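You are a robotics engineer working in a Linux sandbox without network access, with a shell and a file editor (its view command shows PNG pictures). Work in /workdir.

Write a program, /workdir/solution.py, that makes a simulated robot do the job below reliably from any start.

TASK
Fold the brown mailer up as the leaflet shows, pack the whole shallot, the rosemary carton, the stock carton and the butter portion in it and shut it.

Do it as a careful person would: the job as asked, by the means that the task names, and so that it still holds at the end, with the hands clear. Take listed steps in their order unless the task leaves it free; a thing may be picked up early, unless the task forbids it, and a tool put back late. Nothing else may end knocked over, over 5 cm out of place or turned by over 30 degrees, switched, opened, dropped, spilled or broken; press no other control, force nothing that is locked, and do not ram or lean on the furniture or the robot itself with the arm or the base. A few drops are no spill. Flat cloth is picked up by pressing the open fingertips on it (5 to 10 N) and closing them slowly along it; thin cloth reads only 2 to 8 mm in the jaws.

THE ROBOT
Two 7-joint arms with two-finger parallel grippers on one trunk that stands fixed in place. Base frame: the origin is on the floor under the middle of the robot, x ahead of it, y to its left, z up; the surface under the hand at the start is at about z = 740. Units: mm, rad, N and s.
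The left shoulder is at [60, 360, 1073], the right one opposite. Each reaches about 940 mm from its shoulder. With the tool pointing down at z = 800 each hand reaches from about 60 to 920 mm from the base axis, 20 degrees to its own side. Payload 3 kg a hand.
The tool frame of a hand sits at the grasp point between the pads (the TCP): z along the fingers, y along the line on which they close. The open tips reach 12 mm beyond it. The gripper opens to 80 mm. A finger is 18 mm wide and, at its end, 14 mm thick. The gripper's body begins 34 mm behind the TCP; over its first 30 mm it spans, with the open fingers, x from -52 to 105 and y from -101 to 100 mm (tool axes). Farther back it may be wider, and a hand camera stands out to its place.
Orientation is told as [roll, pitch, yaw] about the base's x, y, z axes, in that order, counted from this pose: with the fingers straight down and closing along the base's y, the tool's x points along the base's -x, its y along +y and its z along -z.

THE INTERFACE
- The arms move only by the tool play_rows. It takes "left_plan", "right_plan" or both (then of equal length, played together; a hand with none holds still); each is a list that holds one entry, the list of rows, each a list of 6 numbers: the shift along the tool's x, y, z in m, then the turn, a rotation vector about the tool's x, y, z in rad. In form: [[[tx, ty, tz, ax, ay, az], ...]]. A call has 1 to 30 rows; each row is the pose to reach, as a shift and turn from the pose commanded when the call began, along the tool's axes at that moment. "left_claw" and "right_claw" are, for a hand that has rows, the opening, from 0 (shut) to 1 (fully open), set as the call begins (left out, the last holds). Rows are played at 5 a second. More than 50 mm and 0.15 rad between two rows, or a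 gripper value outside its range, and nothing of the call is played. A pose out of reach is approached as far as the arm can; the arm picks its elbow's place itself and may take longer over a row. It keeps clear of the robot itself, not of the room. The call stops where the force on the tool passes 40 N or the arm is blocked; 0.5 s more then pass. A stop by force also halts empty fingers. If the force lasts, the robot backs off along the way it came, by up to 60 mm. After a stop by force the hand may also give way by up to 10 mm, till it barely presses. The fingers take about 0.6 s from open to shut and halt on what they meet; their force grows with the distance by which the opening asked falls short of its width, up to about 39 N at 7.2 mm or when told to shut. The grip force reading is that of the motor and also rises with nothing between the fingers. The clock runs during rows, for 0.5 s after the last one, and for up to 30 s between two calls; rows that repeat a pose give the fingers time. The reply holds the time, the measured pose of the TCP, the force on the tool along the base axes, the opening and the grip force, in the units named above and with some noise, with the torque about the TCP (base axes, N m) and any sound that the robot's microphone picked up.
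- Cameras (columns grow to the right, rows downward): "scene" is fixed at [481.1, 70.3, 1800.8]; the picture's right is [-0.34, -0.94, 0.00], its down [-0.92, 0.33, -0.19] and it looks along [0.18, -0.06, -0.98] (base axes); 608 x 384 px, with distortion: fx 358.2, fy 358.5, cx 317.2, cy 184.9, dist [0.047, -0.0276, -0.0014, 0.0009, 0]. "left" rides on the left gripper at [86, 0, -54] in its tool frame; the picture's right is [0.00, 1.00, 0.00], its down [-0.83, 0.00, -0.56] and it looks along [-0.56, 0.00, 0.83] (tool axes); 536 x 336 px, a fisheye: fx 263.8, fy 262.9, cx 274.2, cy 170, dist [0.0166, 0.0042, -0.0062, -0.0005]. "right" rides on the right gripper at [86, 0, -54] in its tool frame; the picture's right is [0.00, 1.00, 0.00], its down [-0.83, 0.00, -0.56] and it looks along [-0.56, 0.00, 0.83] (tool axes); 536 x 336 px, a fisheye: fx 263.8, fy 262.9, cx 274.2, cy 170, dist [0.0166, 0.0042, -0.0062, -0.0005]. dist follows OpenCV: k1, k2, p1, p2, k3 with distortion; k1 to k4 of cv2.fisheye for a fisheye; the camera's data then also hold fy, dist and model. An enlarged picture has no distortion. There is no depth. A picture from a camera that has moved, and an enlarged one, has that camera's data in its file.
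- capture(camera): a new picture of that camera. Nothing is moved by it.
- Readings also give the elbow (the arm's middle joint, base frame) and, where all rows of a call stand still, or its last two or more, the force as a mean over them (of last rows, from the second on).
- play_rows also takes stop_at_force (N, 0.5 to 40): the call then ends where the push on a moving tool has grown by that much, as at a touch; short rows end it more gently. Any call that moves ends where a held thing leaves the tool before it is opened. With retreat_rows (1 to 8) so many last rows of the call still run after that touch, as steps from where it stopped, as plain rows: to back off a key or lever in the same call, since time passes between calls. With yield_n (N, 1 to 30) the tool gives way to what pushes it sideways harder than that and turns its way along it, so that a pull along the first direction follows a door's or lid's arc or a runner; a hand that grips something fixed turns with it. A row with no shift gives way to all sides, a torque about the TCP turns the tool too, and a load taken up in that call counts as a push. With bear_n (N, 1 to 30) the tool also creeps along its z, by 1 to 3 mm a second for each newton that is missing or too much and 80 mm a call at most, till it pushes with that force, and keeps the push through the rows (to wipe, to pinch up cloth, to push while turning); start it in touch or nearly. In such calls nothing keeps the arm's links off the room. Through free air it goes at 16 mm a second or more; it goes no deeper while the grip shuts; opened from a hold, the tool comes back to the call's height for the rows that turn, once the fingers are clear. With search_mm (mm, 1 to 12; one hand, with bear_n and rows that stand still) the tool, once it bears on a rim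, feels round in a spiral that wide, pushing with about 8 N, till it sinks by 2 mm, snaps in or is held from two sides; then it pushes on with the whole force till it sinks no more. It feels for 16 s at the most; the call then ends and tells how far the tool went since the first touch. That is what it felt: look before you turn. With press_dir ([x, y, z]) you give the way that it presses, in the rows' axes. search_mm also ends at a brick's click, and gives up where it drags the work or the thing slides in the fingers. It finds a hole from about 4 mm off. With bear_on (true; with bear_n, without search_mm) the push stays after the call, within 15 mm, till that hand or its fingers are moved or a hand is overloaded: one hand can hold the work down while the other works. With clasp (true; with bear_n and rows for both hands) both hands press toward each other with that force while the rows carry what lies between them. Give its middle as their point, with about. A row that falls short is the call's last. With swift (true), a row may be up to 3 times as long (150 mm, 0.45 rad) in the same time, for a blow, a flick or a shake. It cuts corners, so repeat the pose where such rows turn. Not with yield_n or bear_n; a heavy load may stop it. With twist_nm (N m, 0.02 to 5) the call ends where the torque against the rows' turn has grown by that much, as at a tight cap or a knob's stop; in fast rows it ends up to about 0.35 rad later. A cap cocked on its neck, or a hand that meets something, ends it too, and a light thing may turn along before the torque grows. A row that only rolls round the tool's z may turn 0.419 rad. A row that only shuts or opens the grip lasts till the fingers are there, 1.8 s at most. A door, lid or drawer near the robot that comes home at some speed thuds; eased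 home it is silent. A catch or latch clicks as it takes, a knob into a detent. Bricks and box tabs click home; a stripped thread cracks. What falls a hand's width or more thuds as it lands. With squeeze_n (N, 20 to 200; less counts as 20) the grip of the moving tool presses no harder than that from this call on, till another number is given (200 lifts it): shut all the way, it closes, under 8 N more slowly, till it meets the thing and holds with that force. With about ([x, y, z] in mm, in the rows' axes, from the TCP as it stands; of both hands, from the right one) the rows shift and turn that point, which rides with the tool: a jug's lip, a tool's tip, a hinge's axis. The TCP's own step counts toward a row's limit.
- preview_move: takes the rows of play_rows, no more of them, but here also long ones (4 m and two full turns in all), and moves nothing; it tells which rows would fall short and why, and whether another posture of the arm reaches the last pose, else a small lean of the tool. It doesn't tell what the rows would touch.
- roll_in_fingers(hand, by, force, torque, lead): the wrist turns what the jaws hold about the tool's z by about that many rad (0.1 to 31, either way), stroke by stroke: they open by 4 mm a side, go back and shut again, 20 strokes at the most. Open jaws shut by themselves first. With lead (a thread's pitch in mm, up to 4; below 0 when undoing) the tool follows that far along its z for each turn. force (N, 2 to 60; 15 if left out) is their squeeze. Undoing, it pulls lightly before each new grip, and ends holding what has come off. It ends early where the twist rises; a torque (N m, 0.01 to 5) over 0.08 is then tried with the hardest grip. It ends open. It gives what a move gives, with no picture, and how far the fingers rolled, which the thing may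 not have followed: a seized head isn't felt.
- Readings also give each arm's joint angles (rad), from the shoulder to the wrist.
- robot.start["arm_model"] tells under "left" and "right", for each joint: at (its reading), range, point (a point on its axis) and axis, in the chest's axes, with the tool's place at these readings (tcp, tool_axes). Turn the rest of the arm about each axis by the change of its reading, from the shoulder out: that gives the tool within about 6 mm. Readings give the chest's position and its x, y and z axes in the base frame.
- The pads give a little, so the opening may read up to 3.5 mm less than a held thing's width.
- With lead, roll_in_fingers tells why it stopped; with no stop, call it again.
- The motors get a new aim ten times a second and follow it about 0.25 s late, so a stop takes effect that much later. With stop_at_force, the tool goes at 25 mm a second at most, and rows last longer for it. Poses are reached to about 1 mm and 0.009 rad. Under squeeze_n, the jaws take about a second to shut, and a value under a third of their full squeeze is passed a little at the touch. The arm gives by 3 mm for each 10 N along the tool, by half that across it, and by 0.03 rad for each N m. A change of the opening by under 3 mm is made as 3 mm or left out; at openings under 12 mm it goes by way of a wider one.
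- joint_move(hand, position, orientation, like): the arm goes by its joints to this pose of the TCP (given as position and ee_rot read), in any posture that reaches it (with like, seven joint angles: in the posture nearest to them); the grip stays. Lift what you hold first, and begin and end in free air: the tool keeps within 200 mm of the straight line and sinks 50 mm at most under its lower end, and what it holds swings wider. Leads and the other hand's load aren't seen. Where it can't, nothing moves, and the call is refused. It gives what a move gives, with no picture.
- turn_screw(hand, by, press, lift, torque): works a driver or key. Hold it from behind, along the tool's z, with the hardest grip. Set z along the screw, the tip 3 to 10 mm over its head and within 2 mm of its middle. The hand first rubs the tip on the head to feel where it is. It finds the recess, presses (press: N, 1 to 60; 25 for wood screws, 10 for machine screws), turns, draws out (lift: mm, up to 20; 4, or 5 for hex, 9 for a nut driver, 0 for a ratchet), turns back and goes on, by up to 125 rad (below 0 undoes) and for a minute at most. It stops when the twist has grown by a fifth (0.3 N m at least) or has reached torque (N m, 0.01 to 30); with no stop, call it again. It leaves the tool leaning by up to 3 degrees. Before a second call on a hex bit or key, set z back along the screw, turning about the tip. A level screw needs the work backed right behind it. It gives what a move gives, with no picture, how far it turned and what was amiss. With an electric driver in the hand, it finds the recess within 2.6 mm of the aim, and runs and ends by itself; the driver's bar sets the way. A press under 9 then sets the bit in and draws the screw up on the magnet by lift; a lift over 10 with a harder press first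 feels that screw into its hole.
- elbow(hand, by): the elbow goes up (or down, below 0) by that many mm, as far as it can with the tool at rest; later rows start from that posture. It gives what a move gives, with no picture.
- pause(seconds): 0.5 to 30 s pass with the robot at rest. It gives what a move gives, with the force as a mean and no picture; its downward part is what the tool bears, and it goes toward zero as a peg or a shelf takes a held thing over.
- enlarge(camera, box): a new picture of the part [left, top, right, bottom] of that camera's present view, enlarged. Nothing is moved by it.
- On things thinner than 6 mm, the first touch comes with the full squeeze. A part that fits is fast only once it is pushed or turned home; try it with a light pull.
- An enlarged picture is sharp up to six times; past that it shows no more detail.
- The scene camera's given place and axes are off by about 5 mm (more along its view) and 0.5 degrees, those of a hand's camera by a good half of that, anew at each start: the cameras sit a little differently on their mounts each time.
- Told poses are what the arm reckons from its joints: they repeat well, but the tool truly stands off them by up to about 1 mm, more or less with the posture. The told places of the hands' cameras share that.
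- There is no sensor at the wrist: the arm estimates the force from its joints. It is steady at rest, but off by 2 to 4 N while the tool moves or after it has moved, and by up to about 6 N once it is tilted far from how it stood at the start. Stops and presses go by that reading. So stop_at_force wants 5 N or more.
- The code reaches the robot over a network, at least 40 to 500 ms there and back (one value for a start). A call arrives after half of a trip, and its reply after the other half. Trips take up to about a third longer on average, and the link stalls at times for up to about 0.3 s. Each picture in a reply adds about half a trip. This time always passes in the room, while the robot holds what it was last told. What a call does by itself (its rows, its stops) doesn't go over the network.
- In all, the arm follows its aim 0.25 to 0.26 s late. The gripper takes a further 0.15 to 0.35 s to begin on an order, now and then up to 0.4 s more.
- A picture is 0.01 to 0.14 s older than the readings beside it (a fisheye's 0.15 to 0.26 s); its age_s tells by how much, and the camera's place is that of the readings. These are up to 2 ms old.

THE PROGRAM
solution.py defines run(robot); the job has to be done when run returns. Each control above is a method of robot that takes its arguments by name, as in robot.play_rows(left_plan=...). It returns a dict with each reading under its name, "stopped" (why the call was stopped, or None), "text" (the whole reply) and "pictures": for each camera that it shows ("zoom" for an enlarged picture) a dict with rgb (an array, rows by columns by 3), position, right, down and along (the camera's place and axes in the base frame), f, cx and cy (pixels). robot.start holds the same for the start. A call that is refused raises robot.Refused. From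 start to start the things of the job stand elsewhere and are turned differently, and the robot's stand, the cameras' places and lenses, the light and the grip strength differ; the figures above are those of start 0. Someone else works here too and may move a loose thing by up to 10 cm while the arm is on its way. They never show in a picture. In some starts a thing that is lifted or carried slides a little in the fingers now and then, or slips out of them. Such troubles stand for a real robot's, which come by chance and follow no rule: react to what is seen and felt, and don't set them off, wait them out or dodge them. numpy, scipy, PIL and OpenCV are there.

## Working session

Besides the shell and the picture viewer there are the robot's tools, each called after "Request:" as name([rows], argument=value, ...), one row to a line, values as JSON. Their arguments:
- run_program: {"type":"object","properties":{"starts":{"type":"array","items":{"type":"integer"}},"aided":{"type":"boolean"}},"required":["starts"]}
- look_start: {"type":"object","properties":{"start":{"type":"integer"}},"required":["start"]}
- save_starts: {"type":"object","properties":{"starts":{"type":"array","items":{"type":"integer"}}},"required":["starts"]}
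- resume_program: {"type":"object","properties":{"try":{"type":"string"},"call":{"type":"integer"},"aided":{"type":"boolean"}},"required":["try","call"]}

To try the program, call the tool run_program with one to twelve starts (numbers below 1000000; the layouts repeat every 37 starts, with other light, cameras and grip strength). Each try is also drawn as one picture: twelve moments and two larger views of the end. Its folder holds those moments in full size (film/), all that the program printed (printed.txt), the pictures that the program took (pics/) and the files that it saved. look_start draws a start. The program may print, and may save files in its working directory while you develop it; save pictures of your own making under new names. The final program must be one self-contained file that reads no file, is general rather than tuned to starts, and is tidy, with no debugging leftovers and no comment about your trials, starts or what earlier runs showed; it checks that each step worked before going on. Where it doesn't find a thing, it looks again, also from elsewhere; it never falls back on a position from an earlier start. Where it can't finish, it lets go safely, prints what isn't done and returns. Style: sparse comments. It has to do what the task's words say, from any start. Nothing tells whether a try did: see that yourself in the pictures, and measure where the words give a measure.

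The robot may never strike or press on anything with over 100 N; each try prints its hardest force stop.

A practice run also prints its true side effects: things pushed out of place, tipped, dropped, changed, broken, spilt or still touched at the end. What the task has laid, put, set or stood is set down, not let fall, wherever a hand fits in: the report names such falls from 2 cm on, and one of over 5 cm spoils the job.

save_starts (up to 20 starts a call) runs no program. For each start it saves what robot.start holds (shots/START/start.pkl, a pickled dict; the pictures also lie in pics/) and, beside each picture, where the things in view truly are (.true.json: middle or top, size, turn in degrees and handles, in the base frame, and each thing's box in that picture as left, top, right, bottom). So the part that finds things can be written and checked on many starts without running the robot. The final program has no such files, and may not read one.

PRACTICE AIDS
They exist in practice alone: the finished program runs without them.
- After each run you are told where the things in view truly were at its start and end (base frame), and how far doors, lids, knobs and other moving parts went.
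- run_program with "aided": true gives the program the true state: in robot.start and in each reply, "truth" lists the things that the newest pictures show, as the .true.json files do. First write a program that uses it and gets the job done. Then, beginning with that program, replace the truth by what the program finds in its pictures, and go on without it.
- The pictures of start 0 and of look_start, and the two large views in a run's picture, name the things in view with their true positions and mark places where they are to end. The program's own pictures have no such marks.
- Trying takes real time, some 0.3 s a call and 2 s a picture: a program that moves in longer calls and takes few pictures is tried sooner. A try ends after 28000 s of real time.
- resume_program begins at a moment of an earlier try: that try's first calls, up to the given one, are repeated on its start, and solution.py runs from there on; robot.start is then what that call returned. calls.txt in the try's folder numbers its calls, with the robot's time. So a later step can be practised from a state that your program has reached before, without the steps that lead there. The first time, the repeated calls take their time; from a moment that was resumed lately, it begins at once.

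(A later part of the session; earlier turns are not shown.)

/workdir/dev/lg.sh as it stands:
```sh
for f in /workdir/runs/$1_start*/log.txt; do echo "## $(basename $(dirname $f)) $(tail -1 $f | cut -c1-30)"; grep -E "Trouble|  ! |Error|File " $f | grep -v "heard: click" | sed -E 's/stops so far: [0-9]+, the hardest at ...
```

Request:
run_program(starts=[37,39,42,43,44,45,46,48], aided=true)

```text
start 37: the program ran to its end; ended at 1078 s after 546 calls; force stops 0; side effects: none; picture: runs/090_start37/film.png
truly, at the start (base frame, mm): brown mailer middle [540.0, 45.0, 742.0], turned 157.0 degrees; whole shallot middle [436.0, 274.0, 755.0], turned -157.0 degrees; brown mailer inside top [539.0, 41.0, 743.0], turned 157.0 degrees; rosemary carton middle [722.0, 196.0, 751.0], turned 0.0 degrees; stock carton middle [484.0, -410.0, 751.0], turned -32.0 degrees; butter portion middle [678.0, -366.0, 751.0], turned 178.0 degrees; brown mailer right front ear middle [453.0, 189.0, 742.0], turned to -0.0 degrees (shut 90.0, open 0.0); brown mailer front wall middle [579.0, 138.0, 742.0], turned to -0.0 degrees (shut 90.0, open 0.0); brown mailer left lid wing middle [575.0, -187.0, 742.0], turned to 0.0 degrees (shut 90.0, open 0.0); brown mailer right outer wall middle [411.0, 99.0, 742.0], turned to 0.0 degrees (shut 90.0, open 0.0); brown mailer right wall top middle [379.0, 112.0, 742.0], turned to -0.0 degrees (shut 90.0, open 0.0); brown mailer right inner wall middle [347.0, 125.0, 742.0], turned to -0.0 degrees (shut 90.0, open 0.0); brown mailer left back ear middle [628.0, -99.0, 742.0], turned to -0.0 degrees (shut 90.0, open 0.0); brown mailer tuck flap middle [427.0, -227.0, 742.0], turned to 0.0 degrees (shut 90.0, open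 0.0); brown mailer lid middle [464.0, -139.0, 742.0], turned to -0.0 degrees (shut 90.0, open 0.0); brown mailer right back ear middle [377.0, 6.0, 742.0], turned to -0.0 degrees (shut 90.0, open 0.0)
truly, at the end (base frame, mm): brown mailer middle [491.0, 1.0, 741.0], turned -88.0 degrees; whole shallot middle [455.0, -7.0, 758.0], turned -146.0 degrees; brown mailer inside top [495.0, 1.0, 743.0], turned -88.0 degrees; rosemary carton middle [496.0, 52.0, 754.0], turned 2.0 degrees; stock carton middle [484.0, -52.0, 754.0], turned 2.0 degrees; butter portion middle [521.0, -10.0, 754.0], turned -178.0 degrees; brown mailer left wall top middle [488.0, 106.0, 805.0], turned to 79.9 degrees (shut 90.0, open 0.0); brown mailer right wall top middle [495.0, -104.0, 805.0], turned to 85.3 degrees (shut 90.0, open 0.0); decaf pod middle [482.0, 520.0, 762.0], turned 60.0 degrees; brown mailer left outer wall middle [488.0, 110.0, 773.0], turned to 89.6 degrees (shut 90.0, open 0.0); brown mailer right outer wall middle [495.0, -107.0, 773.0], turned to 89.6 degrees (shut 90.0, open 0.0); brown mailer left inner wall middle [488.0, 103.0, 775.0], turned to 99.4 degrees (shut 90.0, open 0.0); brown mailer left lid wing middle [487.0, 96.0, 780.0], turned to 93.9 degrees (shut 90.0, open 0.0); brown mailer right front ear middle [457.0, -105.0, 772.0], turned to 89.6 degrees (shut 90.0, open 0.0); brown mailer left front ear middle [449.0, 105.0, 772.0], turned to 89.6 degrees (shut 90.0, open 0.0); brown mailer right lid wing middle [494.0, -95.0, 780.0], turned to 92.7 degrees (shut 90.0, open 0.0)
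truly, parts that move: brown mailer right front ear turns from 90 (shut) to 0 (open) degrees: -0 at the start, -0 to 139.9 on the way, 89.6 at the end; brown mailer front wall turns from 90 (shut) to 0 (open) degrees: -0 at the start, -0 to 126.2 on the way, 89.4 at the end; brown mailer left lid wing turns from 90 (shut) to 0 (open) degrees: 0 at the start, 0 to 158.7 on the way, 93.9 at the end; brown mailer right outer wall turns from 90 (shut) to 0 (open) degrees: 0 at the start, -1.2 to 93.7 on the way, 89.6 at the end; brown mailer right wall top turns from 90 (shut) to 0 (open) degrees: -0 at the start, -0 to 98.6 on the way, 85.3 at the end; brown mailer right inner wall turns from 90 (shut) to 0 (open) degrees: -0 at the start, -0 to 110.2 on the way, 94 at the end; brown mailer left back ear turns from 90 (shut) to 0 (open) degrees: -0 at the start, -0 to 140.2 on the way, 89.6 at the end; brown mailer tuck flap turns from 90 (shut) to 0 (open) degrees: 0 at the start, -0.1 to 112.9 on the way, 89.9 at the end

start 39: the program ran to its end; ended at 1051 s after 538 calls; force stops 2, the hardest at 40 N; side effects: none; picture: runs/090_start39/film.png
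truly, at the start (base frame, mm): brown mailer middle [454.0, -11.0, 742.0], turned -111.0 degrees; whole shallot middle [430.0, 252.0, 755.0], turned -5.0 degrees; brown mailer inside top [458.0, -12.0, 743.0], turned -111.0 degrees; rosemary carton middle [629.0, 366.0, 751.0], turned 141.0 degrees; stock carton middle [574.0, -332.0, 751.0], turned -78.0 degrees; butter portion middle [371.0, -479.0, 751.0], turned 121.0 degrees; brown mailer left wall top middle [518.0, 152.0, 742.0], turned to -0.0 degrees (shut 90.0, open 0.0); brown mailer left outer wall middle [505.0, 120.0, 742.0], turned to 0.0 degrees (shut 90.0, open 0.0); brown mailer left inner wall middle [531.0, 184.0, 742.0], turned to -0.0 degrees (shut 90.0, open 0.0); brown mailer left front ear middle [412.0, 152.0, 742.0], turned to -0.0 degrees (shut 90.0, open 0.0); brown mailer left back ear middle [596.0, 80.0, 742.0], turned to -0.0 degrees (shut 90.0, open 0.0); brown mailer front wall middle [361.0, 26.0, 742.0], turned to -0.0 degrees (shut 90.0, open 0.0); brown mailer back wall middle [548.0, -47.0, 742.0], turned to 0.0 degrees (shut 90.0, open 0.0); brown mailer right back ear middle [497.0, -173.0, 742.0], turned to -0.0 degrees (shut 90.0, open 0.0); brown mailer right lid wing middle [598.0, -196.0, 742.0], turned to 0.0 degrees (shut 90.0, open 0.0); brown mailer left lid wing middle [686.0, 28.0, 742.0], turned to 0.0 degrees (shut 90.0, open 0.0)
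truly, at the end (base frame, mm): brown mailer middle [482.0, 10.0, 741.0], turned -87.0 degrees; whole shallot middle [453.0, 7.0, 758.0], turned 39.0 degrees; brown mailer inside top [486.0, 11.0, 743.0], turned -87.0 degrees; rosemary carton middle [486.0, 60.0, 754.0], turned -177.0 degrees; stock carton middle [474.0, -43.0, 754.0], turned 3.0 degrees; brown mailer left wall top middle [477.0, 116.0, 805.0], turned to 80.6 degrees (shut 90.0, open 0.0); brown mailer right wall top middle [487.0, -95.0, 805.0], turned to 79.8 degrees (shut 90.0, open 0.0); brown mailer left outer wall middle [477.0, 119.0, 773.0], turned to 89.6 degrees (shut 90.0, open 0.0); brown mailer left inner wall middle [478.0, 112.0, 775.0], turned to 98.6 degrees (shut 90.0, open 0.0); brown mailer left lid wing middle [477.0, 106.0, 780.0], turned to 93.4 degrees (shut 90.0, open 0.0); brown mailer left front ear middle [439.0, 114.0, 772.0], turned to 89.6 degrees (shut 90.0, open 0.0); brown mailer left back ear middle [515.0, 117.0, 771.0], turned to 89.6 degrees (shut 90.0, open 0.0); decaf pod middle [432.0, 520.0, 762.0], turned 60.0 degrees; brown mailer right outer wall middle [487.0, -98.0, 773.0], turned to 89.7 degrees (shut 90.0, open 0.0); brown mailer right front ear middle [449.0, -96.0, 772.0], turned to 89.6 degrees (shut 90.0, open 0.0); brown mailer right inner wall middle [487.0, -91.0, 775.0], turned to 99.5 degrees (shut 90.0, open 0.0)
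truly, parts that move: brown mailer left wall top turns from 90 (shut) to 0 (open) degrees: -0 at the start, -0.1 to 97.9 on the way, 80.6 at the end; brown mailer left outer wall turns from 90 (shut) to 0 (open) degrees: 0 at the start, -1.1 to 91 on the way, 89.6 at the end; brown mailer left inner wall turns from 90 (shut) to 0 (open) degrees: -0 at the start, -0 to 113.5 on the way, 98.6 at the end; brown mailer left front ear turns from 90 (shut) to 0 (open) degrees: -0 at the start, -0 to 139.6 on the way, 89.6 at the end; brown mailer left back ear turns from 90 (shut) to 0 (open) degrees: -0 at the start, -0 to 135.9 on the way, 89.6 at the end; brown mailer front wall turns from 90 (shut) to 0 (open) degrees: -0 at the start, -0 to 126.2 on the way, 89.2 at the end; brown mailer back wall turns from 90 (shut) to 0 (open) degrees: 0 at the start, 0 to 136.7 on the way, 91.1 at the end; brown mailer right back ear turns from 90 (shut) to 0 (open) degrees: -0 at the start, -0 to 141.8 on the way, 89.6 at the end

start 42: the program ran to its end; ended at 1043 s after 515 calls; force stops 0; side effects: none; picture: runs/090_start42/film.png
truly, at the start (base frame, mm): brown mailer middle [613.0, 9.0, 742.0], turned -172.0 degrees; whole shallot middle [640.0, 304.0, 755.0], turned -166.0 degrees; brown mailer inside top [614.0, 5.0, 743.0], turned -172.0 degrees; rosemary carton middle [480.0, 249.0, 751.0], turned -50.0 degrees; stock carton middle [588.0, -419.0, 751.0], turned 68.0 degrees; butter portion middle [448.0, -336.0, 751.0], turned 58.0 degrees; brown mailer right lid wing middle [523.0, -208.0, 742.0], turned to 0.0 degrees (shut 90.0, open 0.0); brown mailer front wall middle [599.0, 108.0, 742.0], turned to -0.0 degrees (shut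 90.0, open 0.0); brown mailer right front ear middle [465.0, 88.0, 742.0], turned to -0.0 degrees (shut 90.0, open 0.0); brown mailer right back ear middle [493.0, -109.0, 742.0], turned to -0.0 degrees (shut 90.0, open 0.0); brown mailer tuck flap middle [655.0, -283.0, 742.0], turned to 0.0 degrees (shut 90.0, open 0.0); brown mailer lid middle [642.0, -189.0, 742.0], turned to -0.0 degrees (shut 90.0, open 0.0); brown mailer right outer wall middle [475.0, -11.0, 742.0], turned to 0.0 degrees (shut 90.0, open 0.0); brown mailer left front ear middle [734.0, 126.0, 742.0], turned to -0.0 degrees (shut 90.0, open 0.0); brown mailer right wall top middle [440.0, -16.0, 742.0], turned to -0.0 degrees (shut 90.0, open 0.0); brown mailer back wall middle [628.0, -91.0, 742.0], turned to 0.0 degrees (shut 90.0, open 0.0)
truly, at the end (base frame, mm): brown mailer middle [491.0, -18.0, 741.0], turned -92.0 degrees; brown mailer inside top [495.0, -18.0, 743.0], turned -92.0 degrees; rosemary carton middle [499.0, 29.0, 754.0], turned -2.0 degrees; brown mailer right wall top middle [488.0, -123.0, 805.0], turned to 85.1 degrees (shut 90.0, open 0.0); brown mailer right outer wall middle [488.0, -126.0, 773.0], turned to 89.6 degrees (shut 90.0, open 0.0); brown mailer right lid wing middle [487.0, -112.0, 780.0], turned to 95.7 degrees (shut 90.0, open 0.0); brown mailer right inner wall middle [488.0, -119.0, 774.0], turned to 94.2 degrees (shut 90.0, open 0.0); brown mailer right front ear middle [450.0, -122.0, 772.0], turned to 89.6 degrees (shut 90.0, open 0.0); brown mailer left wall top middle [494.0, 87.0, 805.0], turned to 81.1 degrees (shut 90.0, open 0.0); decaf pod middle [482.0, 520.0, 762.0], turned 60.0 degrees; dark roast pod middle [400.0, 520.0, 762.0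], turned -40.0 degrees; brown mailer left outer wall middle [494.0, 91.0, 773.0], turned to 89.6 degrees (shut 90.0, open 0.0); brown mailer left front ear middle [456.0, 88.0, 772.0], turned to 89.6 degrees (shut 90.0, open 0.0); brown mailer left inner wall middle [494.0, 84.0, 775.0], turned to 98.1 degrees (shut 90.0, open 0.0); brown mailer left lid wing middle [493.0, 78.0, 780.0], turned to 92.9 degrees (shut 90.0, open 0.0); brown mailer left back ear middle [531.0, 86.0, 771.0], turned to 89.6 degrees (shut 90.0, open 0.0)
truly, parts that move: brown mailer right lid wing turns from 90 (shut) to 0 (open) degrees: 0 at the start, -0.2 to 161.1 on the way, 95.7 at the end; brown mailer front wall turns from 90 (shut) to 0 (open) degrees: -0 at the start, -0 to 126 on the way, 89.3 at the end; brown mailer right front ear turns from 90 (shut) to 0 (open) degrees: -0 at the start, -0 to 139.1 on the way, 89.6 at the end; brown mailer right back ear turns from 90 (shut) to 0 (open) degrees: -0 at the start, -0 to 139.1 on the way, 89.6 at the end; brown mailer tuck flap turns from 90 (shut) to 0 (open) degrees: 0 at the start, -0.1 to 113.4 on the way, 89.7 at the end; brown mailer lid turns from 90 (shut) to 0 (open) degrees: -0 at the start, -1.9 to 89.9 on the way, 89.9 at the end; brown mailer right outer wall turns from 90 (shut) to 0 (open) degrees: 0 at the start, -0.9 to 93.1 on the way, 89.6 at the end; brown mailer left front ear turns from 90 (shut) to 0 (open) degrees: -0 at the start, -0 to 140.1 on the way, 89.6 at the end

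start 43: the program ran to its end; ended at 1144 s after 505 calls; force stops 1, the hardest at 40 N; side effects: none; picture: runs/090_start43/film.png
truly, at the start (base frame, mm): brown mailer middle [585.0, 38.0, 742.0], turned 168.0 degrees; whole shallot middle [519.0, 366.0, 755.0], turned -156.0 degrees; brown mailer inside top [584.0, 34.0, 743.0], turned 168.0 degrees; rosemary carton middle [735.0, 368.0, 751.0], turned -27.0 degrees; stock carton middle [450.0, -368.0, 751.0], turned 53.0 degrees; butter portion middle [570.0, -366.0, 751.0], turned -47.0 degrees; brown mailer lid middle [543.0, -157.0, 742.0], turned to -0.0 degrees (shut 90.0, open 0.0); brown mailer right lid wing middle [425.0, -134.0, 742.0], turned to -0.0 degrees (shut 90.0, open 0.0); brown mailer tuck flap middle [523.0, -250.0, 742.0], turned to 0.0 degrees (shut 90.0, open 0.0); brown mailer back wall middle [564.0, -60.0, 742.0], turned to -0.0 degrees (shut 90.0, open 0.0); brown mailer right back ear middle [431.0, -30.0, 742.0], turned to -0.0 degrees (shut 90.0, open 0.0); brown mailer front wall middle [606.0, 136.0, 742.0], turned to -0.0 degrees (shut 90.0, open 0.0); brown mailer left lid wing middle [661.0, -184.0, 742.0], turned to -0.0 degrees (shut 90.0, open 0.0); brown mailer right front ear middle [473.0, 164.0, 742.0], turned to -0.0 degrees (shut 90.0, open 0.0); brown mailer left back ear middle [697.0, -87.0, 742.0], turned to -0.0 degrees (shut 90.0, open 0.0); brown mailer left front ear middle [739.0, 107.0, 742.0], turned to -0.0 degrees (shut 90.0, open 0.0)
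truly, at the end (base frame, mm): brown mailer middle [482.0, 0.0, 741.0], turned -90.0 degrees; whole shallot middle [448.0, -7.0, 758.0], turned -147.0 degrees; brown mailer inside top [486.0, 0.0, 743.0], turned -90.0 degrees; rosemary carton middle [489.0, 48.0, 754.0], turned 0.0 degrees; butter portion middle [511.0, -11.0, 754.0], turned 0.0 degrees; brown mailer left wall top middle [482.0, 105.0, 805.0], turned to 79.6 degrees (shut 90.0, open 0.0); brown mailer right wall top middle [483.0, -105.0, 805.0], turned to 90.4 degrees (shut 90.0, open 0.0); golden thyme seedling middle [460.0, -520.0, 791.0], turned -90.0 degrees; rosemary seedling middle [555.0, -520.0, 791.0], turned -90.0 degrees; brown mailer left outer wall middle [482.0, 109.0, 773.0], turned to 89.7 degrees (shut 90.0, open 0.0); brown mailer right outer wall middle [483.0, -108.0, 773.0], turned to 89.6 degrees (shut 90.0, open 0.0); brown mailer left lid wing middle [480.0, 96.0, 780.0], turned to 92.5 degrees (shut 90.0, open 0.0); brown mailer left inner wall middle [482.0, 102.0, 775.0], turned to 99.7 degrees (shut 90.0, open 0.0); brown mailer left front ear middle [443.0, 105.0, 772.0], turned to 89.6 degrees (shut 90.0, open 0.0); brown mailer right front ear middle [444.0, -105.0, 772.0], turned to 89.6 degrees (shut 90.0, open 0.0); brown mailer right lid wing middle [481.0, -95.0, 780.0], turned to 95.1 degrees (shut 90.0, open 0.0)
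truly, parts that move: brown mailer lid turns from 90 (shut) to 0 (open) degrees: -0 at the start, -1.1 to 89.6 on the way, 89.6 at the end; brown mailer right lid wing turns from 90 (shut) to 0 (open) degrees: -0 at the start, -0.6 to 160.3 on the way, 95.1 at the end; brown mailer tuck flap turns from 90 (shut) to 0 (open) degrees: 0 at the start, -0.1 to 111 on the way, 90 at the end; brown mailer back wall turns from 90 (shut) to 0 (open) degrees: -0 at the start, -0 to 137.3 on the way, 91.2 at the end; brown mailer right back ear turns from 90 (shut) to 0 (open) degrees: -0 at the start, -0 to 138.2 on the way, 89.6 at the end; brown mailer front wall turns from 90 (shut) to 0 (open) degrees: -0 at the start, -0 to 126.3 on the way, 89.2 at the end; brown mailer left lid wing turns from 90 (shut) to 0 (open) degrees: -0 at the start, -0 to 156 on the way, 92.5 at the end; brown mailer right front ear turns from 90 (shut) to 0 (open) degrees: -0 at the start, -0 to 140.9 on the way, 89.6 at the end

start 44: the program ran to its end; ended at 1090 s after 571 calls; force stops 0; side effects: none; picture: runs/090_start44/film.png
truly, at the start (base frame, mm): brown mailer middle [510.0, 35.0, 742.0], turned 164.0 degrees; whole shallot middle [355.0, 424.0, 755.0], turned -44.0 degrees; brown mailer inside top [509.0, 31.0, 743.0], turned 164.0 degrees; rosemary carton middle [453.0, 410.0, 751.0], turned -78.0 degrees; stock carton middle [329.0, -306.0, 751.0], turned 145.0 degrees; butter portion middle [455.0, -345.0, 751.0], turned -26.0 degrees; brown mailer front wall middle [538.0, 132.0, 742.0], turned to -0.0 degrees (shut 90.0, open 0.0); brown mailer right front ear middle [407.0, 168.0, 742.0], turned to -0.0 degrees (shut 90.0, open 0.0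); brown mailer left front ear middle [668.0, 94.0, 742.0], turned to -0.0 degrees (shut 90.0, open 0.0); brown mailer left lid wing middle [572.0, -191.0, 742.0], turned to 0.0 degrees (shut 90.0, open 0.0); brown mailer left back ear middle [614.0, -97.0, 742.0], turned to -0.0 degrees (shut 90.0, open 0.0); brown mailer lid middle [456.0, -157.0, 742.0], turned to -0.0 degrees (shut 90.0, open 0.0); brown mailer back wall middle [483.0, -62.0, 742.0], turned to 0.0 degrees (shut 90.0, open 0.0); brown mailer right outer wall middle [376.0, 73.0, 742.0], turned to 0.0 degrees (shut 90.0, open 0.0); brown mailer tuck flap middle [430.0, -249.0, 742.0], turned to 0.0 degrees (shut 90.0, open 0.0); brown mailer left outer wall middle [645.0, -3.0, 742.0], turned to 0.0 degrees (shut 90.0, open 0.0)
truly, at the end (base frame, mm): brown mailer middle [490.0, -1.0, 741.0], turned -89.0 degrees; brown mailer inside top [494.0, -1.0, 743.0], turned -89.0 degrees; butter portion middle [518.0, -13.0, 754.0], turned 0.0 degrees; brown mailer right wall top middle [492.0, -106.0, 805.0], turned to 86.3 degrees (shut 90.0, open 0.0); brown mailer left wall top middle [488.0, 104.0, 805.0], turned to 79.8 degrees (shut 90.0, open 0.0); brown mailer right outer wall middle [492.0, -110.0, 773.0], turned to 89.6 degrees (shut 90.0, open 0.0); brown mailer left outer wall middle [488.0, 107.0, 773.0], turned to 89.7 degrees (shut 90.0, open 0.0); brown mailer right lid wing middle [490.0, -97.0, 780.0], turned to 94.0 degrees (shut 90.0, open 0.0); brown mailer right inner wall middle [491.0, -103.0, 774.0], turned to 93.1 degrees (shut 90.0, open 0.0); brown mailer left lid wing middle [487.0, 94.0, 780.0], turned to 93.7 degrees (shut 90.0, open 0.0); brown mailer left inner wall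 middle [488.0, 100.0, 775.0], turned to 99.5 degrees (shut 90.0, open 0.0); dark roast pod middle [350.0, 520.0, 762.0], turned -40.0 degrees; purple basil seedling middle [550.0, -570.0, 791.0], turned -90.0 degrees; golden thyme seedling middle [360.0, -570.0, 791.0], turned -90.0 degrees; dark roast pod middle [432.0, 600.0, 762.0], turned 10.0 degrees; brown mailer lid middle [490.0, -1.0, 804.0], turned to 89.4 degrees (shut 90.0, open 0.0)
truly, parts that move: brown mailer front wall turns from 90 (shut) to 0 (open) degrees: -0 at the start, -0 to 126.5 on the way, 89.3 at the end; brown mailer right front ear turns from 90 (shut) to 0 (open) degrees: -0 at the start, -0 to 142.4 on the way, 89.6 at the end; brown mailer left front ear turns from 90 (shut) to 0 (open) degrees: -0 at the start, -0 to 140 on the way, 89.6 at the end; brown mailer left lid wing turns from 90 (shut) to 0 (open) degrees: 0 at the start, -0.4 to 158.7 on the way, 93.7 at the end; brown mailer left back ear turns from 90 (shut) to 0 (open) degrees: -0 at the start, -0 to 142.5 on the way, 89.6 at the end; brown mailer lid turns from 90 (shut) to 0 (open) degrees: -0 at the start, -2.3 to 89.4 on the way, 89.4 at the end; brown mailer back wall turns from 90 (shut) to 0 (open) degrees: 0 at the start, 0 to 136.9 on the way, 91 at the end; brown mailer right outer wall turns from 90 (shut) to 0 (open) degrees: 0 at the start, -1.4 to 94.1 on the way, 89.6 at the end

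start 45: the program ran to its end; ended at 1021 s after 526 calls; force stops 0; side effects: none; picture: runs/090_start45/film.png
truly, at the start (base frame, mm): brown mailer middle [420.0, -164.0, 741.0], turned -108.0 degrees; whole shallot middle [311.0, 133.0, 755.0], turned 95.0 degrees; brown mailer inside top [424.0, -165.0, 743.0], turned -108.0 degrees; rosemary carton middle [469.0, 188.0, 751.0], turned 104.0 degrees; stock carton middle [452.0, -484.0, 751.0], turned -112.0 degrees; butter portion middle [350.0, -475.0, 751.0], turned 18.0 degrees; brown mailer left lid wing middle [649.0, -111.0, 741.0], turned to 0.0 degrees (shut 90.0, open 0.0); brown mailer left back ear middle [556.0, -65.0, 741.0], turned to 0.0 degrees (shut 90.0, open 0.0); rosemary seedling middle [455.0, -670.0, 791.0], turned -90.0 degrees; brown mailer right inner wall middle [356.0, -363.0, 741.0], turned to 0.0 degrees (shut 90.0, open 0.0); brown mailer left inner wall middle [484.0, 35.0, 741.0], turned to 0.0 degrees (shut 90.0, open 0.0); brown mailer right back ear middle [473.0, -324.0, 741.0], turned to 0.0 degrees (shut 90.0, open 0.0); brown mailer right wall top middle [367.0, -331.0, 741.0], turned to 0.0 degrees (shut 90.0, open 0.0); brown mailer left wall top middle [473.0, 2.0, 741.0], turned to 0.0 degrees (shut 90.0, open 0.0); golden thyme seedling middle [360.0, -670.0, 791.0], turned -90.0 degrees; purple basil seedling middle [550.0, -670.0, 791.0], turned -90.0 degrees
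truly, at the end (base frame, mm): brown mailer middle [477.0, -28.0, 741.0], turned -93.0 degrees; brown mailer inside top [481.0, -28.0, 743.0], turned -93.0 degrees; rosemary carton middle [486.0, 19.0, 754.0], turned 177.0 degrees; stock carton middle [466.0, -72.0, 754.0], turned 177.0 degrees; butter portion middle [505.0, -38.0, 754.0], turned -3.0 degrees; decaf pod middle [432.0, 420.0, 762.0], turned 60.0 degrees; brown mailer right wall top middle [471.0, -133.0, 805.0], turned to 80.6 degrees (shut 90.0, open 0.0); dark roast pod middle [350.0, 420.0, 762.0], turned -40.0 degrees; brown mailer right outer wall middle [471.0, -136.0, 773.0], turned to 89.6 degrees (shut 90.0, open 0.0); brown mailer right lid wing middle [470.0, -122.0, 780.0], turned to 94.4 degrees (shut 90.0, open 0.0); brown mailer right inner wall middle [471.0, -129.0, 775.0], turned to 98.7 degrees (shut 90.0, open 0.0); brown mailer right back ear middle [508.0, -134.0, 771.0], turned to 89.6 degrees (shut 90.0, open 0.0); dark roast pod middle [432.0, 500.0, 762.0], turned 10.0 degrees; brown mailer right front ear middle [433.0, -130.0, 772.0], turned to 89.6 degrees (shut 90.0, open 0.0); brown mailer left wall top middle [482.0, 78.0, 805.0], turned to 79.7 degrees (shut 90.0, open 0.0); decaf pod middle [350.0, 500.0, 762.0], turned -90.0 degrees
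truly, parts that move: brown mailer left lid wing turns from 90 (shut) to 0 (open) degrees: 0 at the start, -2.7 to 158.7 on the way, 93.7 at the end; brown mailer left back ear turns from 90 (shut) to 0 (open) degrees: 0 at the start, 0 to 144.1 on the way, 89.6 at the end; brown mailer right inner wall turns from 90 (shut) to 0 (open) degrees: 0 at the start, 0 to 118.7 on the way, 98.7 at the end; brown mailer left inner wall turns from 90 (shut) to 0 (open) degrees: 0 at the start, 0 to 119 on the way, 99.6 at the end; brown mailer right back ear turns from 90 (shut) to 0 (open) degrees: 0 at the start, 0 to 138 on the way, 89.6 at the end; brown mailer right wall top turns from 90 (shut) to 0 (open) degrees: 0 at the start, 0 to 98 on the way, 80.6 at the end; brown mailer left wall top turns from 90 (shut) to 0 (open) degrees: 0 at the start, -0.1 to 98.7 on the way, 79.7 at the end; brown mailer right outer wall turns from 90 (shut) to 0 (open) degrees: 0 at the start, -1.1 to 91.8 on the way, 89.6 at the end

start 46: the program ran to its end; ended at 968 s after 492 calls; force stops 0; side effects: none; picture: runs/090_start46/film.png
truly, at the start (base frame, mm): brown mailer middle [442.0, 60.0, 742.0], turned -82.0 degrees; whole shallot middle [377.0, 478.0, 755.0], turned 176.0 degrees; brown mailer inside top [446.0, 61.0, 743.0], turned -82.0 degrees; rosemary carton middle [500.0, 442.0, 751.0], turned -42.0 degrees; stock carton middle [456.0, -269.0, 751.0], turned -2.0 degrees; butter portion middle [503.0, -428.0, 751.0], turned 120.0 degrees; brown mailer left back ear middle [522.0, 208.0, 742.0], turned to -0.0 degrees (shut 90.0, open 0.0); brown mailer left wall top middle [419.0, 234.0, 742.0], turned to -0.0 degrees (shut 90.0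, open 0.0); brown mailer left outer wall middle [423.0, 199.0, 742.0], turned to 0.0 degrees (shut 90.0, open 0.0); brown mailer left inner wall middle [414.0, 268.0, 742.0], turned to -0.0 degrees (shut 90.0, open 0.0); brown mailer left lid wing middle [625.0, 207.0, 742.0], turned to 0.0 degrees (shut 90.0, open 0.0); brown mailer left front ear middle [325.0, 182.0, 742.0], turned to -0.0 degrees (shut 90.0, open 0.0); brown mailer back wall middle [542.0, 74.0, 742.0], turned to 0.0 degrees (shut 90.0, open 0.0); brown mailer lid middle [640.0, 87.0, 742.0], turned to -0.0 degrees (shut 90.0, open 0.0); brown mailer front wall middle [342.0, 47.0, 742.0], turned to -0.0 degrees (shut 90.0, open 0.0); brown mailer right lid wing middle [657.0, -32.0, 742.0], turned to 0.0 degrees (shut 90.0, open 0.0)
truly, at the end (base frame, mm): brown mailer middle [487.0, 5.0, 741.0], turned -88.0 degrees; whole shallot middle [454.0, -5.0, 758.0], turned -144.0 degrees; brown mailer inside top [491.0, 6.0, 743.0], turned -88.0 degrees; rosemary carton middle [483.0, 51.0, 754.0], turned 3.0 degrees; stock carton middle [482.0, -50.0, 754.0], turned 2.0 degrees; brown mailer left wall top middle [482.0, 111.0, 804.0], turned to 92.4 degrees (shut 90.0, open 0.0); rosemary seedling middle [455.0, -520.0, 791.0], turned -90.0 degrees; brown mailer right wall top middle [491.0, -100.0, 805.0], turned to 80.2 degrees (shut 90.0, open 0.0); purple basil seedling middle [550.0, -520.0, 791.0], turned -90.0 degrees; brown mailer left outer wall middle [482.0, 114.0, 773.0], turned to 89.6 degrees (shut 90.0, open 0.0); brown mailer left lid wing middle [481.0, 100.0, 780.0], turned to 95.2 degrees (shut 90.0, open 0.0); golden thyme seedling middle [360.0, -520.0, 791.0], turned -90.0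 degrees; brown mailer left inner wall middle [483.0, 107.0, 773.0], turned to 87.0 degrees (shut 90.0, open 0.0); brown mailer left front ear middle [444.0, 109.0, 772.0], turned to 89.6 degrees (shut 90.0, open 0.0); brown mailer left back ear middle [520.0, 112.0, 771.0], turned to 89.6 degrees (shut 90.0, open 0.0); brown mailer right outer wall middle [491.0, -103.0, 773.0], turned to 89.6 degrees (shut 90.0, open 0.0)
truly, parts that move: brown mailer left back ear turns from 90 (shut) to 0 (open) degrees: -0 at the start, -0 to 142.1 on the way, 89.6 at the end; brown mailer left wall top turns from 90 (shut) to 0 (open) degrees: -0 at the start, -0 to 98 on the way, 92.4 at the end; brown mailer left outer wall turns from 90 (shut) to 0 (open) degrees: 0 at the start, -1.2 to 94.2 on the way, 89.6 at the end; brown mailer left inner wall turns from 90 (shut) to 0 (open) degrees: -0 at the start, -0 to 111 on the way, 87 at the end; brown mailer left lid wing turns from 90 (shut) to 0 (open) degrees: 0 at the start, -0.2 to 160.6 on the way, 95.2 at the end; brown mailer left front ear turns from 90 (shut) to 0 (open) degrees: -0 at the start, -0 to 144.5 on the way, 89.6 at the end; brown mailer back wall turns from 90 (shut) to 0 (open) degrees: 0 at the start, 0 to 136.8 on the way, 91.2 at the end; brown mailer lid turns from 90 (shut) to 0 (open) degrees: -0 at the start, -1.7 to 89.3 on the way, 89.3 at the end

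start 48: the program ran to its end; ended at 1012 s after 525 calls; force stops 0; side effects: none; picture: runs/090_start48/film.png
truly, at the start (base frame, mm): brown mailer middle [527.0, 34.0, 742.0], turned -111.0 degrees; whole shallot middle [382.0, 250.0, 755.0], turned 100.0 degrees; brown mailer inside top [531.0, 32.0, 743.0], turned -111.0 degrees; rosemary carton middle [494.0, 359.0, 751.0], turned 120.0 degrees; stock carton middle [578.0, -329.0, 751.0], turned 87.0 degrees; butter portion middle [369.0, -269.0, 751.0], turned 55.0 degrees; brown mailer right lid wing middle [671.0, -152.0, 742.0], turned to 0.0 degrees (shut 90.0, open 0.0); brown mailer right back ear middle [570.0, -129.0, 742.0], turned to -0.0 degrees (shut 90.0, open 0.0); brown mailer lid middle [713.0, -39.0, 742.0], turned to -0.0 degrees (shut 90.0, open 0.0); brown mailer left inner wall middle [603.0, 228.0, 742.0], turned to -0.0 degrees (shut 90.0, open 0.0); brown mailer tuck flap middle [802.0, -74.0, 742.0], turned to 0.0 degrees (shut 90.0, open 0.0); brown mailer left wall top middle [591.0, 196.0, 742.0], turned to -0.0 degrees (shut 90.0, open 0.0); brown mailer back wall middle [621.0, -3.0, 742.0], turned to 0.0 degrees (shut 90.0, open 0.0); brown mailer right wall top middle [464.0, -129.0, 742.0], turned to -0.0 degrees (shut 90.0, open 0.0); brown mailer right outer wall middle [476.0, -97.0, 742.0], turned to 0.0 degrees (shut 90.0, open 0.0); brown mailer right inner wall middle [451.0, -161.0, 742.0], turned to -0.0 degrees (shut 90.0, open 0.0)
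truly, at the end (base frame, mm): brown mailer middle [492.0, -9.0, 741.0], turned -92.0 degrees; whole shallot middle [458.0, -17.0, 758.0], turned -150.0 degrees; brown mailer inside top [496.0, -9.0, 743.0], turned -92.0 degrees; rosemary carton middle [501.0, 37.0, 754.0], turned 178.0 degrees; stock carton middle [482.0, -63.0, 754.0], turned -2.0 degrees; butter portion middle [521.0, -24.0, 754.0], turned -1.0 degrees; brown mailer right wall top middle [490.0, -114.0, 805.0], turned to 80.8 degrees (shut 90.0, open 0.0); brown mailer left wall top middle [495.0, 96.0, 805.0], turned to 88.4 degrees (shut 90.0, open 0.0); brown mailer right outer wall middle [490.0, -117.0, 773.0], turned to 89.6 degrees (shut 90.0, open 0.0); brown mailer right lid wing middle [489.0, -104.0, 780.0], turned to 94.1 degrees (shut 90.0, open 0.0); brown mailer right front ear middle [451.0, -113.0, 772.0], turned to 89.6 degrees (shut 90.0, open 0.0); brown mailer right inner wall middle [490.0, -110.0, 775.0], turned to 98.5 degrees (shut 90.0, open 0.0); brown mailer right back ear middle [527.0, -115.0, 771.0], turned to 89.6 degrees (shut 90.0, open 0.0); dark roast pod middle [400.0, 520.0, 762.0], turned -40.0 degrees; brown mailer left outer wall middle [495.0, 100.0, 773.0], turned to 89.6 degrees (shut 90.0, open 0.0); brown mailer left front ear middle [457.0, 97.0, 772.0], turned to 89.6 degrees (shut 90.0, open 0.0)
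truly, parts that move: brown mailer right lid wing turns from 90 (shut) to 0 (open) degrees: 0 at the start, 0 to 159 on the way, 94.1 at the end; brown mailer right back ear turns from 90 (shut) to 0 (open) degrees: -0 at the start, -0 to 139.5 on the way, 89.6 at the end; brown mailer lid turns from 90 (shut) to 0 (open) degrees: -0 at the start, -1.1 to 89.6 on the way, 89.6 at the end; brown mailer left inner wall turns from 90 (shut) to 0 (open) degrees: -0 at the start, -0 to 111.9 on the way, 90.9 at the end; brown mailer tuck flap turns from 90 (shut) to 0 (open) degrees: 0 at the start, -0.1 to 110 on the way, 90.1 at the end; brown mailer left wall top turns from 90 (shut) to 0 (open) degrees: -0 at the start, -0 to 98.1 on the way, 88.4 at the end; brown mailer back wall turns from 90 (shut) to 0 (open) degrees: 0 at the start, 0 to 136.3 on the way, 91.1 at the end; brown mailer right wall top turns from 90 (shut) to 0 (open) degrees: -0 at the start, -0.1 to 99.1 on the way, 80.8 at the end
```

```bash
cd /workdir; bash dev/lg.sh 090; for s in 37 39 42 43 44 45 46 48; do grep inside runs/090_start$s/log.txt | tail -1 | cut -c1-260; done
```

```text
## 090_start37 [546 1078] DONE (491 1 -88) er
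[362 760] Trouble: the hand met something beside the rosemary
[528 1048]   ! shut:1922 stopped in row 8 (left hand): the held thing left the tool; the commanded pose is now the measured one
## 090_start39 [538 1051] DONE (481 12 -87) e
[16 42] Trouble: missed the shallot
[86 173]   ! lift_edge:1548<raise_front:1532 40 N / stopped in row 2 (left hand): OVER
[296 635]   ! move:1798<lock_side:1807<fold_side:1740 40 N / stopped in row 4 (right hand): OVER
[519 1022]   ! shut:1922 40 N / stopped in row 7 (right hand): the held thing left the tool; the commanded pose is now the measured one
## 090_start42 [515 1043] DONE (491 -18 -91) 
[28 70]   ! carry:1382<set_down:1387<park:1414 stopped in row 6 (left hand): the held thing left the tool; the commanded pose is now the measured one
[28 70] Trouble: stopped in row 6 (left hand): the held thing left the tool; the commanded pose is now the measured one
## 090_start43 [505 1144] DONE (480 1 -90) er
[267 656]   ! move:1798<lock_side:1807<fold_side:1740 40 N / stopped in row 4 (left hand): OVER
## 090_start44 [571 1090] DONE (491 -2 -89) e
[366 752] Trouble: missed the butter
## 090_start45 [526 1021] DONE (475 -27 -93) 
## 090_start46 [492 968] DONE (485 1 -88) err
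## 090_start48 [525 1012] DONE (492 -12 -92) 
[49 95] Trouble: the butter is out of reach
[448 897]   inside butter 1.04 [[-48, 30], [-8, 66]][12, 30, 14] rosemary 1.07 [[-74, -26], [-52, 66]][-50, 8, 14] shallot 0.61 [[-12, 20], [-54, -12]][7, -35, 18] stock 1.20 [[34, 70], [-54, 38]][53, -9, 14]
[460 908]   inside stock 1.19 [[34, 72], [-54, 36]][54, -10, 14] butter 1.01 [[-6, 32], [-8, 66]][13, 30, 14] rosemary 1.07 [[-74, -26], [-52, 66]][-50, 7, 14] shallot 0.48 [[-10, 18], [-50, -12]][2, -28, 18]
[438 893]   inside stock 1.16 [[35, 72], [-54, 36]][54, -10, 14] shallot 0.58 [[-8, 26], [-51, -12]][8, -32, 18] butter 1.04 [[-6, 32], [-7, 66]][13, 30, 14] rosemary 1.07 [[-70, -22], [-52, 66]][-47, 8, 14]
[429 980]   inside rosemary 1.06 [[-72, -26], [-52, 66]][-49, 7, 14] butter 1.02 [[-8, 30], [-8, 66]][11, 30, 14] stock 1.18 [[34, 72], [-54, 36]][54, -10, 14] shallot 0.51 [[-10, 20], [-55, -12]][6, -34, 18]
[475 920]   inside butter 0.99 [[-8, 30], [-6, 66]][11, 30, 14] shallot 0.43 [[-6, 22], [-52, -16]][3, -31, 18] rosemary 1.06 [[-70, -24], [-59, 60]][-47, -1, 14] stock 1.15 [[34, 72], [-52, 38]][53, -9, 14]
[450 882]   inside stock 1.10 [[30, 66], [-52, 38]][45, -8, 14] shallot 0.49 [[-8, 22], [-47, -12]][7, -33, 18] butter 0.98 [[-8, 30], [-8, 66]][9, 30, 14] rosemary 1.06 [[-68, -22], [-52, 66]][-48, 7, 14]
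[415 826]   inside shallot 0.51 [[-6, 24], [-52, -15]][8, -33, 18] stock 1.16 [[38, 76], [-52, 36]][55, -7, 14] butter 0.98 [[-2, 34], [-8, 64]][14, 30, 14] rosemary 1.03 [[-66, -20], [-60, 58]][-46, -1, 14]
[449 874]   inside butter 1.00 [[-4, 32], [-6, 66]][14, 29, 14] stock 1.17 [[36, 72], [-52, 38]][55, -9, 14] shallot 0.54 [[-7, 24], [-52, -12]][9, -34, 18] rosemary 1.07 [[-70, -22], [-52, 66]][-47, 7, 14]
```

```bash
cd /workdir; grep -n -B4 -A6 "Trouble" runs/090_start37/log.txt | cut -c1-200; echo; sed -n 1,22p runs/090_start48/log.txt | cut -c1-200; echo; sed -n 1,24p runs/090_start39/log.txt | cut -c1-200; sed -n 1920,1923p solution.py; sed -n 1548p solution.py; cat dev/tv.py
```

```text
52-[355 745]   inside butter 1.00 [[-6, 30], [-8, 66]][11, 30, 14]
53-[358 752]    ok cpu2 real1348 (494 -4 -96) err(-1.0 0.5 0.4) front=90 back=89 Lfe=90 Lbe=90 Lo=90 Lt=81/80 Li=99 Rfe=90/90 Rbe=90/90 Ro=90/90 Rt=81/80 Ri=99/99
54-[358 752] == 10 pack the rosemary
55-[360 755]   item rosemary (596 378 -0) w45 sc1.35 err(1.8 1.7 -0)
56:[362 760] Trouble: the hand met something beside the rosemary
57-[372 771]   obs 2003 sh1.00 n483 sp0.4 (494 -5 -96) err(-0.5 0.5 0.2) front=90 back=89 Lfe=90 Lbe=90 Lo=90 Lt=81/80 Li=99 Rfe=90/90 Rbe=90/90 Ro=90/90 Rt=81/80 Ri=99/99
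58-[377 778]   inside butter 1.00 [[-6, 30], [-8, 66]][11, 30, 14]
59-[381 789]   item rosemary (562 449 -1) w45 sc1.35 err(1.2 1.7 0)
60-[384 796]   item rosemary (563 449 -1) w45 sc1.35 err(2.0 2.2 0)
61-[390 807]   inhand rosemary 1.0 -1.6
62-[393 810]   obs confirm:1319<put_in:1460 sh0.99 n296 sp0.4 (495 -2 -96) err(-3.2 1.7 0.0) front=90/90 back=89/89 Lfe=90/90 Lbe=90/90 Lo=90/90 Lt=81/80 Li=99/99 Rfe=90 Rbe=90 Ro=90 Rt=81 Ri=99

[0 0] == 0 find the mailer and the groceries
[11 10]   item butter (880 71 91) w22 sc0.44 err(511.4 340.1 36)
[11 10]   item shallot (383 246 101) w34 sc3.03 err(0.9 -4.0 1)
[11 10]    ok cpu6 real29 (528 32 249) err(0.9 1.0 0.0) 
[11 10] == 1 raise the front wall
[13 29]   item rosemary (495 358 120) w45 sc1.35 err(0.7 -0.9 0)
[23 48]   item shallot (384 246 98) w34 sc1.29 err(1.6 -4.1 -2)
[33 71]   item stock (577 -330 87) w34 sc1.30 err(-1.0 -0.5 0)
[49 95]   item butter (368 -269 55) w38 sc2.60 err(-0.6 0.5 -0)
[49 95] Trouble: the butter is out of reach
[54 102]   obs clear_way:1405<raise_front:1520 sh1.00 n497 sp0.3 (528 33 248) err(-0.0 1.0 -0.1) front=2
[56 104]   item butter (368 -269 54) w38 sc1.35 err(-1.1 -0.4 -1)
[82 159]   obs confirm:1319<raise_front:1530 sh0.98 n151 sp0.8 (528 31 249) err(2.7 1.5 -0.2) front=-1/0
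[95 194]   obs check:1324<raise_front:1539 sh1.00 n213 sp0.4 (529 30 249) err(1.6 1.1 -0.1) front=54/54
[106 212]    ok cpu16 real285 (529 30 249) err(1.8 0.8 -0.0) front=54
[106 212] == 2 raise the back wall
[115 232]   obs confirm:1319<pinch:1577 sh1.00 n387 sp0.8 (529 31 249) err(1.1 1.1 -0.0) front=53/54
[127 261]   obs raise_back:1621 sh1.00 n233 sp0.9 (478 -125 -0) err(-0.3 -4.0 -0.1) front=57/54
[140 280]   obs confirm:1319<pinch:1577 sh1.00 n304 sp0.5 (479 -124 -0) err(0.5 -2.8 -0.1) front=57/54
[147 288]   obs confirm:1319<raise_back:1636 sh1.00 n299 sp0.5 (479 -126 -0) err(0.5 -2.6 -0.1) front=57/54
[164 356]   obs check:1324<raise_back:1651 sh0.99 n278 sp0.6 (476 -129 -0) err(-2.0 -3.6 -0.2) front=78/75 back=58/59
[164 356]    ok cpu7 real559 (476 -129 -0) err(-2.0 -3.6 -0.2) front=78/75 back=58/59

[0 0] == 0 find the mailer and the groceries
[11 11]   item shallot (425 255 -3) w34 sc2.99 err(-4.6 2.7 2)
[11 11]    ok cpu8 real41 (454 -9 249) err(-1.3 -1.1 0.1) 
[11 11] == 1 raise the front wall
[13 34]   item shallot (425 255 -2) w34 sc1.29 err(-5.2 2.9 3)
[16 42] Trouble: missed the shallot
[24 54]   obs clear_way:1405<raise_front:1520 sh1.00 n497 sp0.3 (454 -9 249) err(-1.4 -0.7 0.1) front=-1
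[26 58]   item shallot (518 269 175) w34 sc1.29 err(-7.0 2.7 3)
[28 60]   item shallot (519 269 -6) w34 sc1.30 err(-6.1 3.0 2)
[39 81]   item rosemary (629 368 141) w45 sc1.35 err(-0.0 1.9 -0)
[48 101]   item butter (371 -478 121) w38 sc1.35 err(0.4 0.9 0)
[58 124]   item stock (574 -331 102) w34 sc1.28 err(0.3 1.1 0)
[82 167]   obs confirm:1319<raise_front:1530 sh0.97 n131 sp0.8 (454 -8 249) err(-1.8 -1.7 0.0) front=-0/0
[86 173]   ! lift_edge:1548<raise_front:1532 stops so far: 1, the hardest at 40 N / stopped in row 2 (left hand): the force on the tool passed its limit at 40 N (the readings are from after the s
[97 205]   obs check:1324<raise_front:1539 sh1.00 n180 sp0.4 (455 -9 249) err(-1.4 -1.5 0.2) front=54/53
[108 223]    ok cpu17 real291 (455 -9 249) err(-1.6 -1.6 0.3) front=54
[108 223] == 2 raise the back wall
[118 244]   obs confirm:1319<pinch:1577 sh0.98 n389 sp0.7 (457 -11 249) err(-0.0 0.5 0.1) front=52/53
[130 274]   obs raise_back:1621 sh1.00 n305 sp0.7 (479 -119 -0) err(-1.3 0.9 0.1) front=53/53
[142 293]   obs confirm:1319<pinch:1577 sh1.00 n350 sp0.5 (479 -119 0) err(-0.8 0.9 0.3) front=53/53
[149 301]   obs confirm:1319<raise_back:1636 sh0.97 n338 sp0.5 (480 -117 0) err(-0.2 1.6 0.0) front=54/54
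[166 370]   obs check:1324<raise_back:1651 sh0.99 n295 sp0.6 (480 -118 0) err(-0.5 -1.1 0.2) front=77/74 back=63/64
[166 370]    ok cpu7 real573 (480 -118 0) err(-0.5 -1.1 0.2) front=77/74 back=63/64
[166 370] == 3 fold in a front ear
            self.work({hand: [lid_frame(start) @ lid_cage(s, angle) for angle in np.linspace(flap, 110, 9)]}, speed=3)
            self.work({hand: [lid_frame(angle) @ lid_cage(s, 111) for angle in np.linspace(start, 72.5, 30)]}, speed=6)
            self.work({hand: [on_lid(s, 73.9, 23), on_lid(s, 77.9, 13)]}, speed=2, spin=2.3, hold=1)
        else:
        width = 63 - hand.feel(self.M @ pusher(u, facing, -132, floor), self.M[:3, 1], 3)
"""tv.py run start a b hand(l/r/b) [angle keys,...]"""
import sys,json,glob,numpy as np
r,st,a,b,h=sys.argv[1:6]; keys=sys.argv[6].split(',') if len(sys.argv)>6 else []
for l in open(glob.glob(f'/workdir/runs/{r}*_start{st}/trace.jsonl')[0]):
    d=json.loads(l)
    if not int(a)<=d['n']<=int(b) or d['c'] in('capture','enlarge'): continue
    B=d['box']; x,y,w=(d['tm'] or [B['x'],B['y'],B['yaw']])[:3]; c,s=np.cos(np.radians(w)),np.sin(np.radians(w)); R=np.array([[c,s,0],[-s,c,0],[0,0,1]])
    o=[]
    for H in {'l':['left'],'r':['right'],'b':['left','right']}[h]:
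        p=R@(np.array(d[H+'_position'])-[x,y,740]); F=R@d[H+'_wrist_force']; o.append('(%.1f %.1f %.1f) F(%.0f %.0f %.0f) w%.1f'%(*p,*F,d[H+'_grip_width']))
    print(d['n'],'%.0f'%d['time'],d['c'][0]+d['c'][1],d['at'].split('<')[0].split(':')[-1],*o,*[f"{k}={d['ta'][k]:.0f}" for k in keys if k in d['ta']],*(['z%.0f'%d['tm'][3]] if d['tm'] and abs(d['tm'][3]-741.5)>1 else []),'click' if 'click' in d['note'] else '','STOP' if 'stopped' in d['note'] else '')
```

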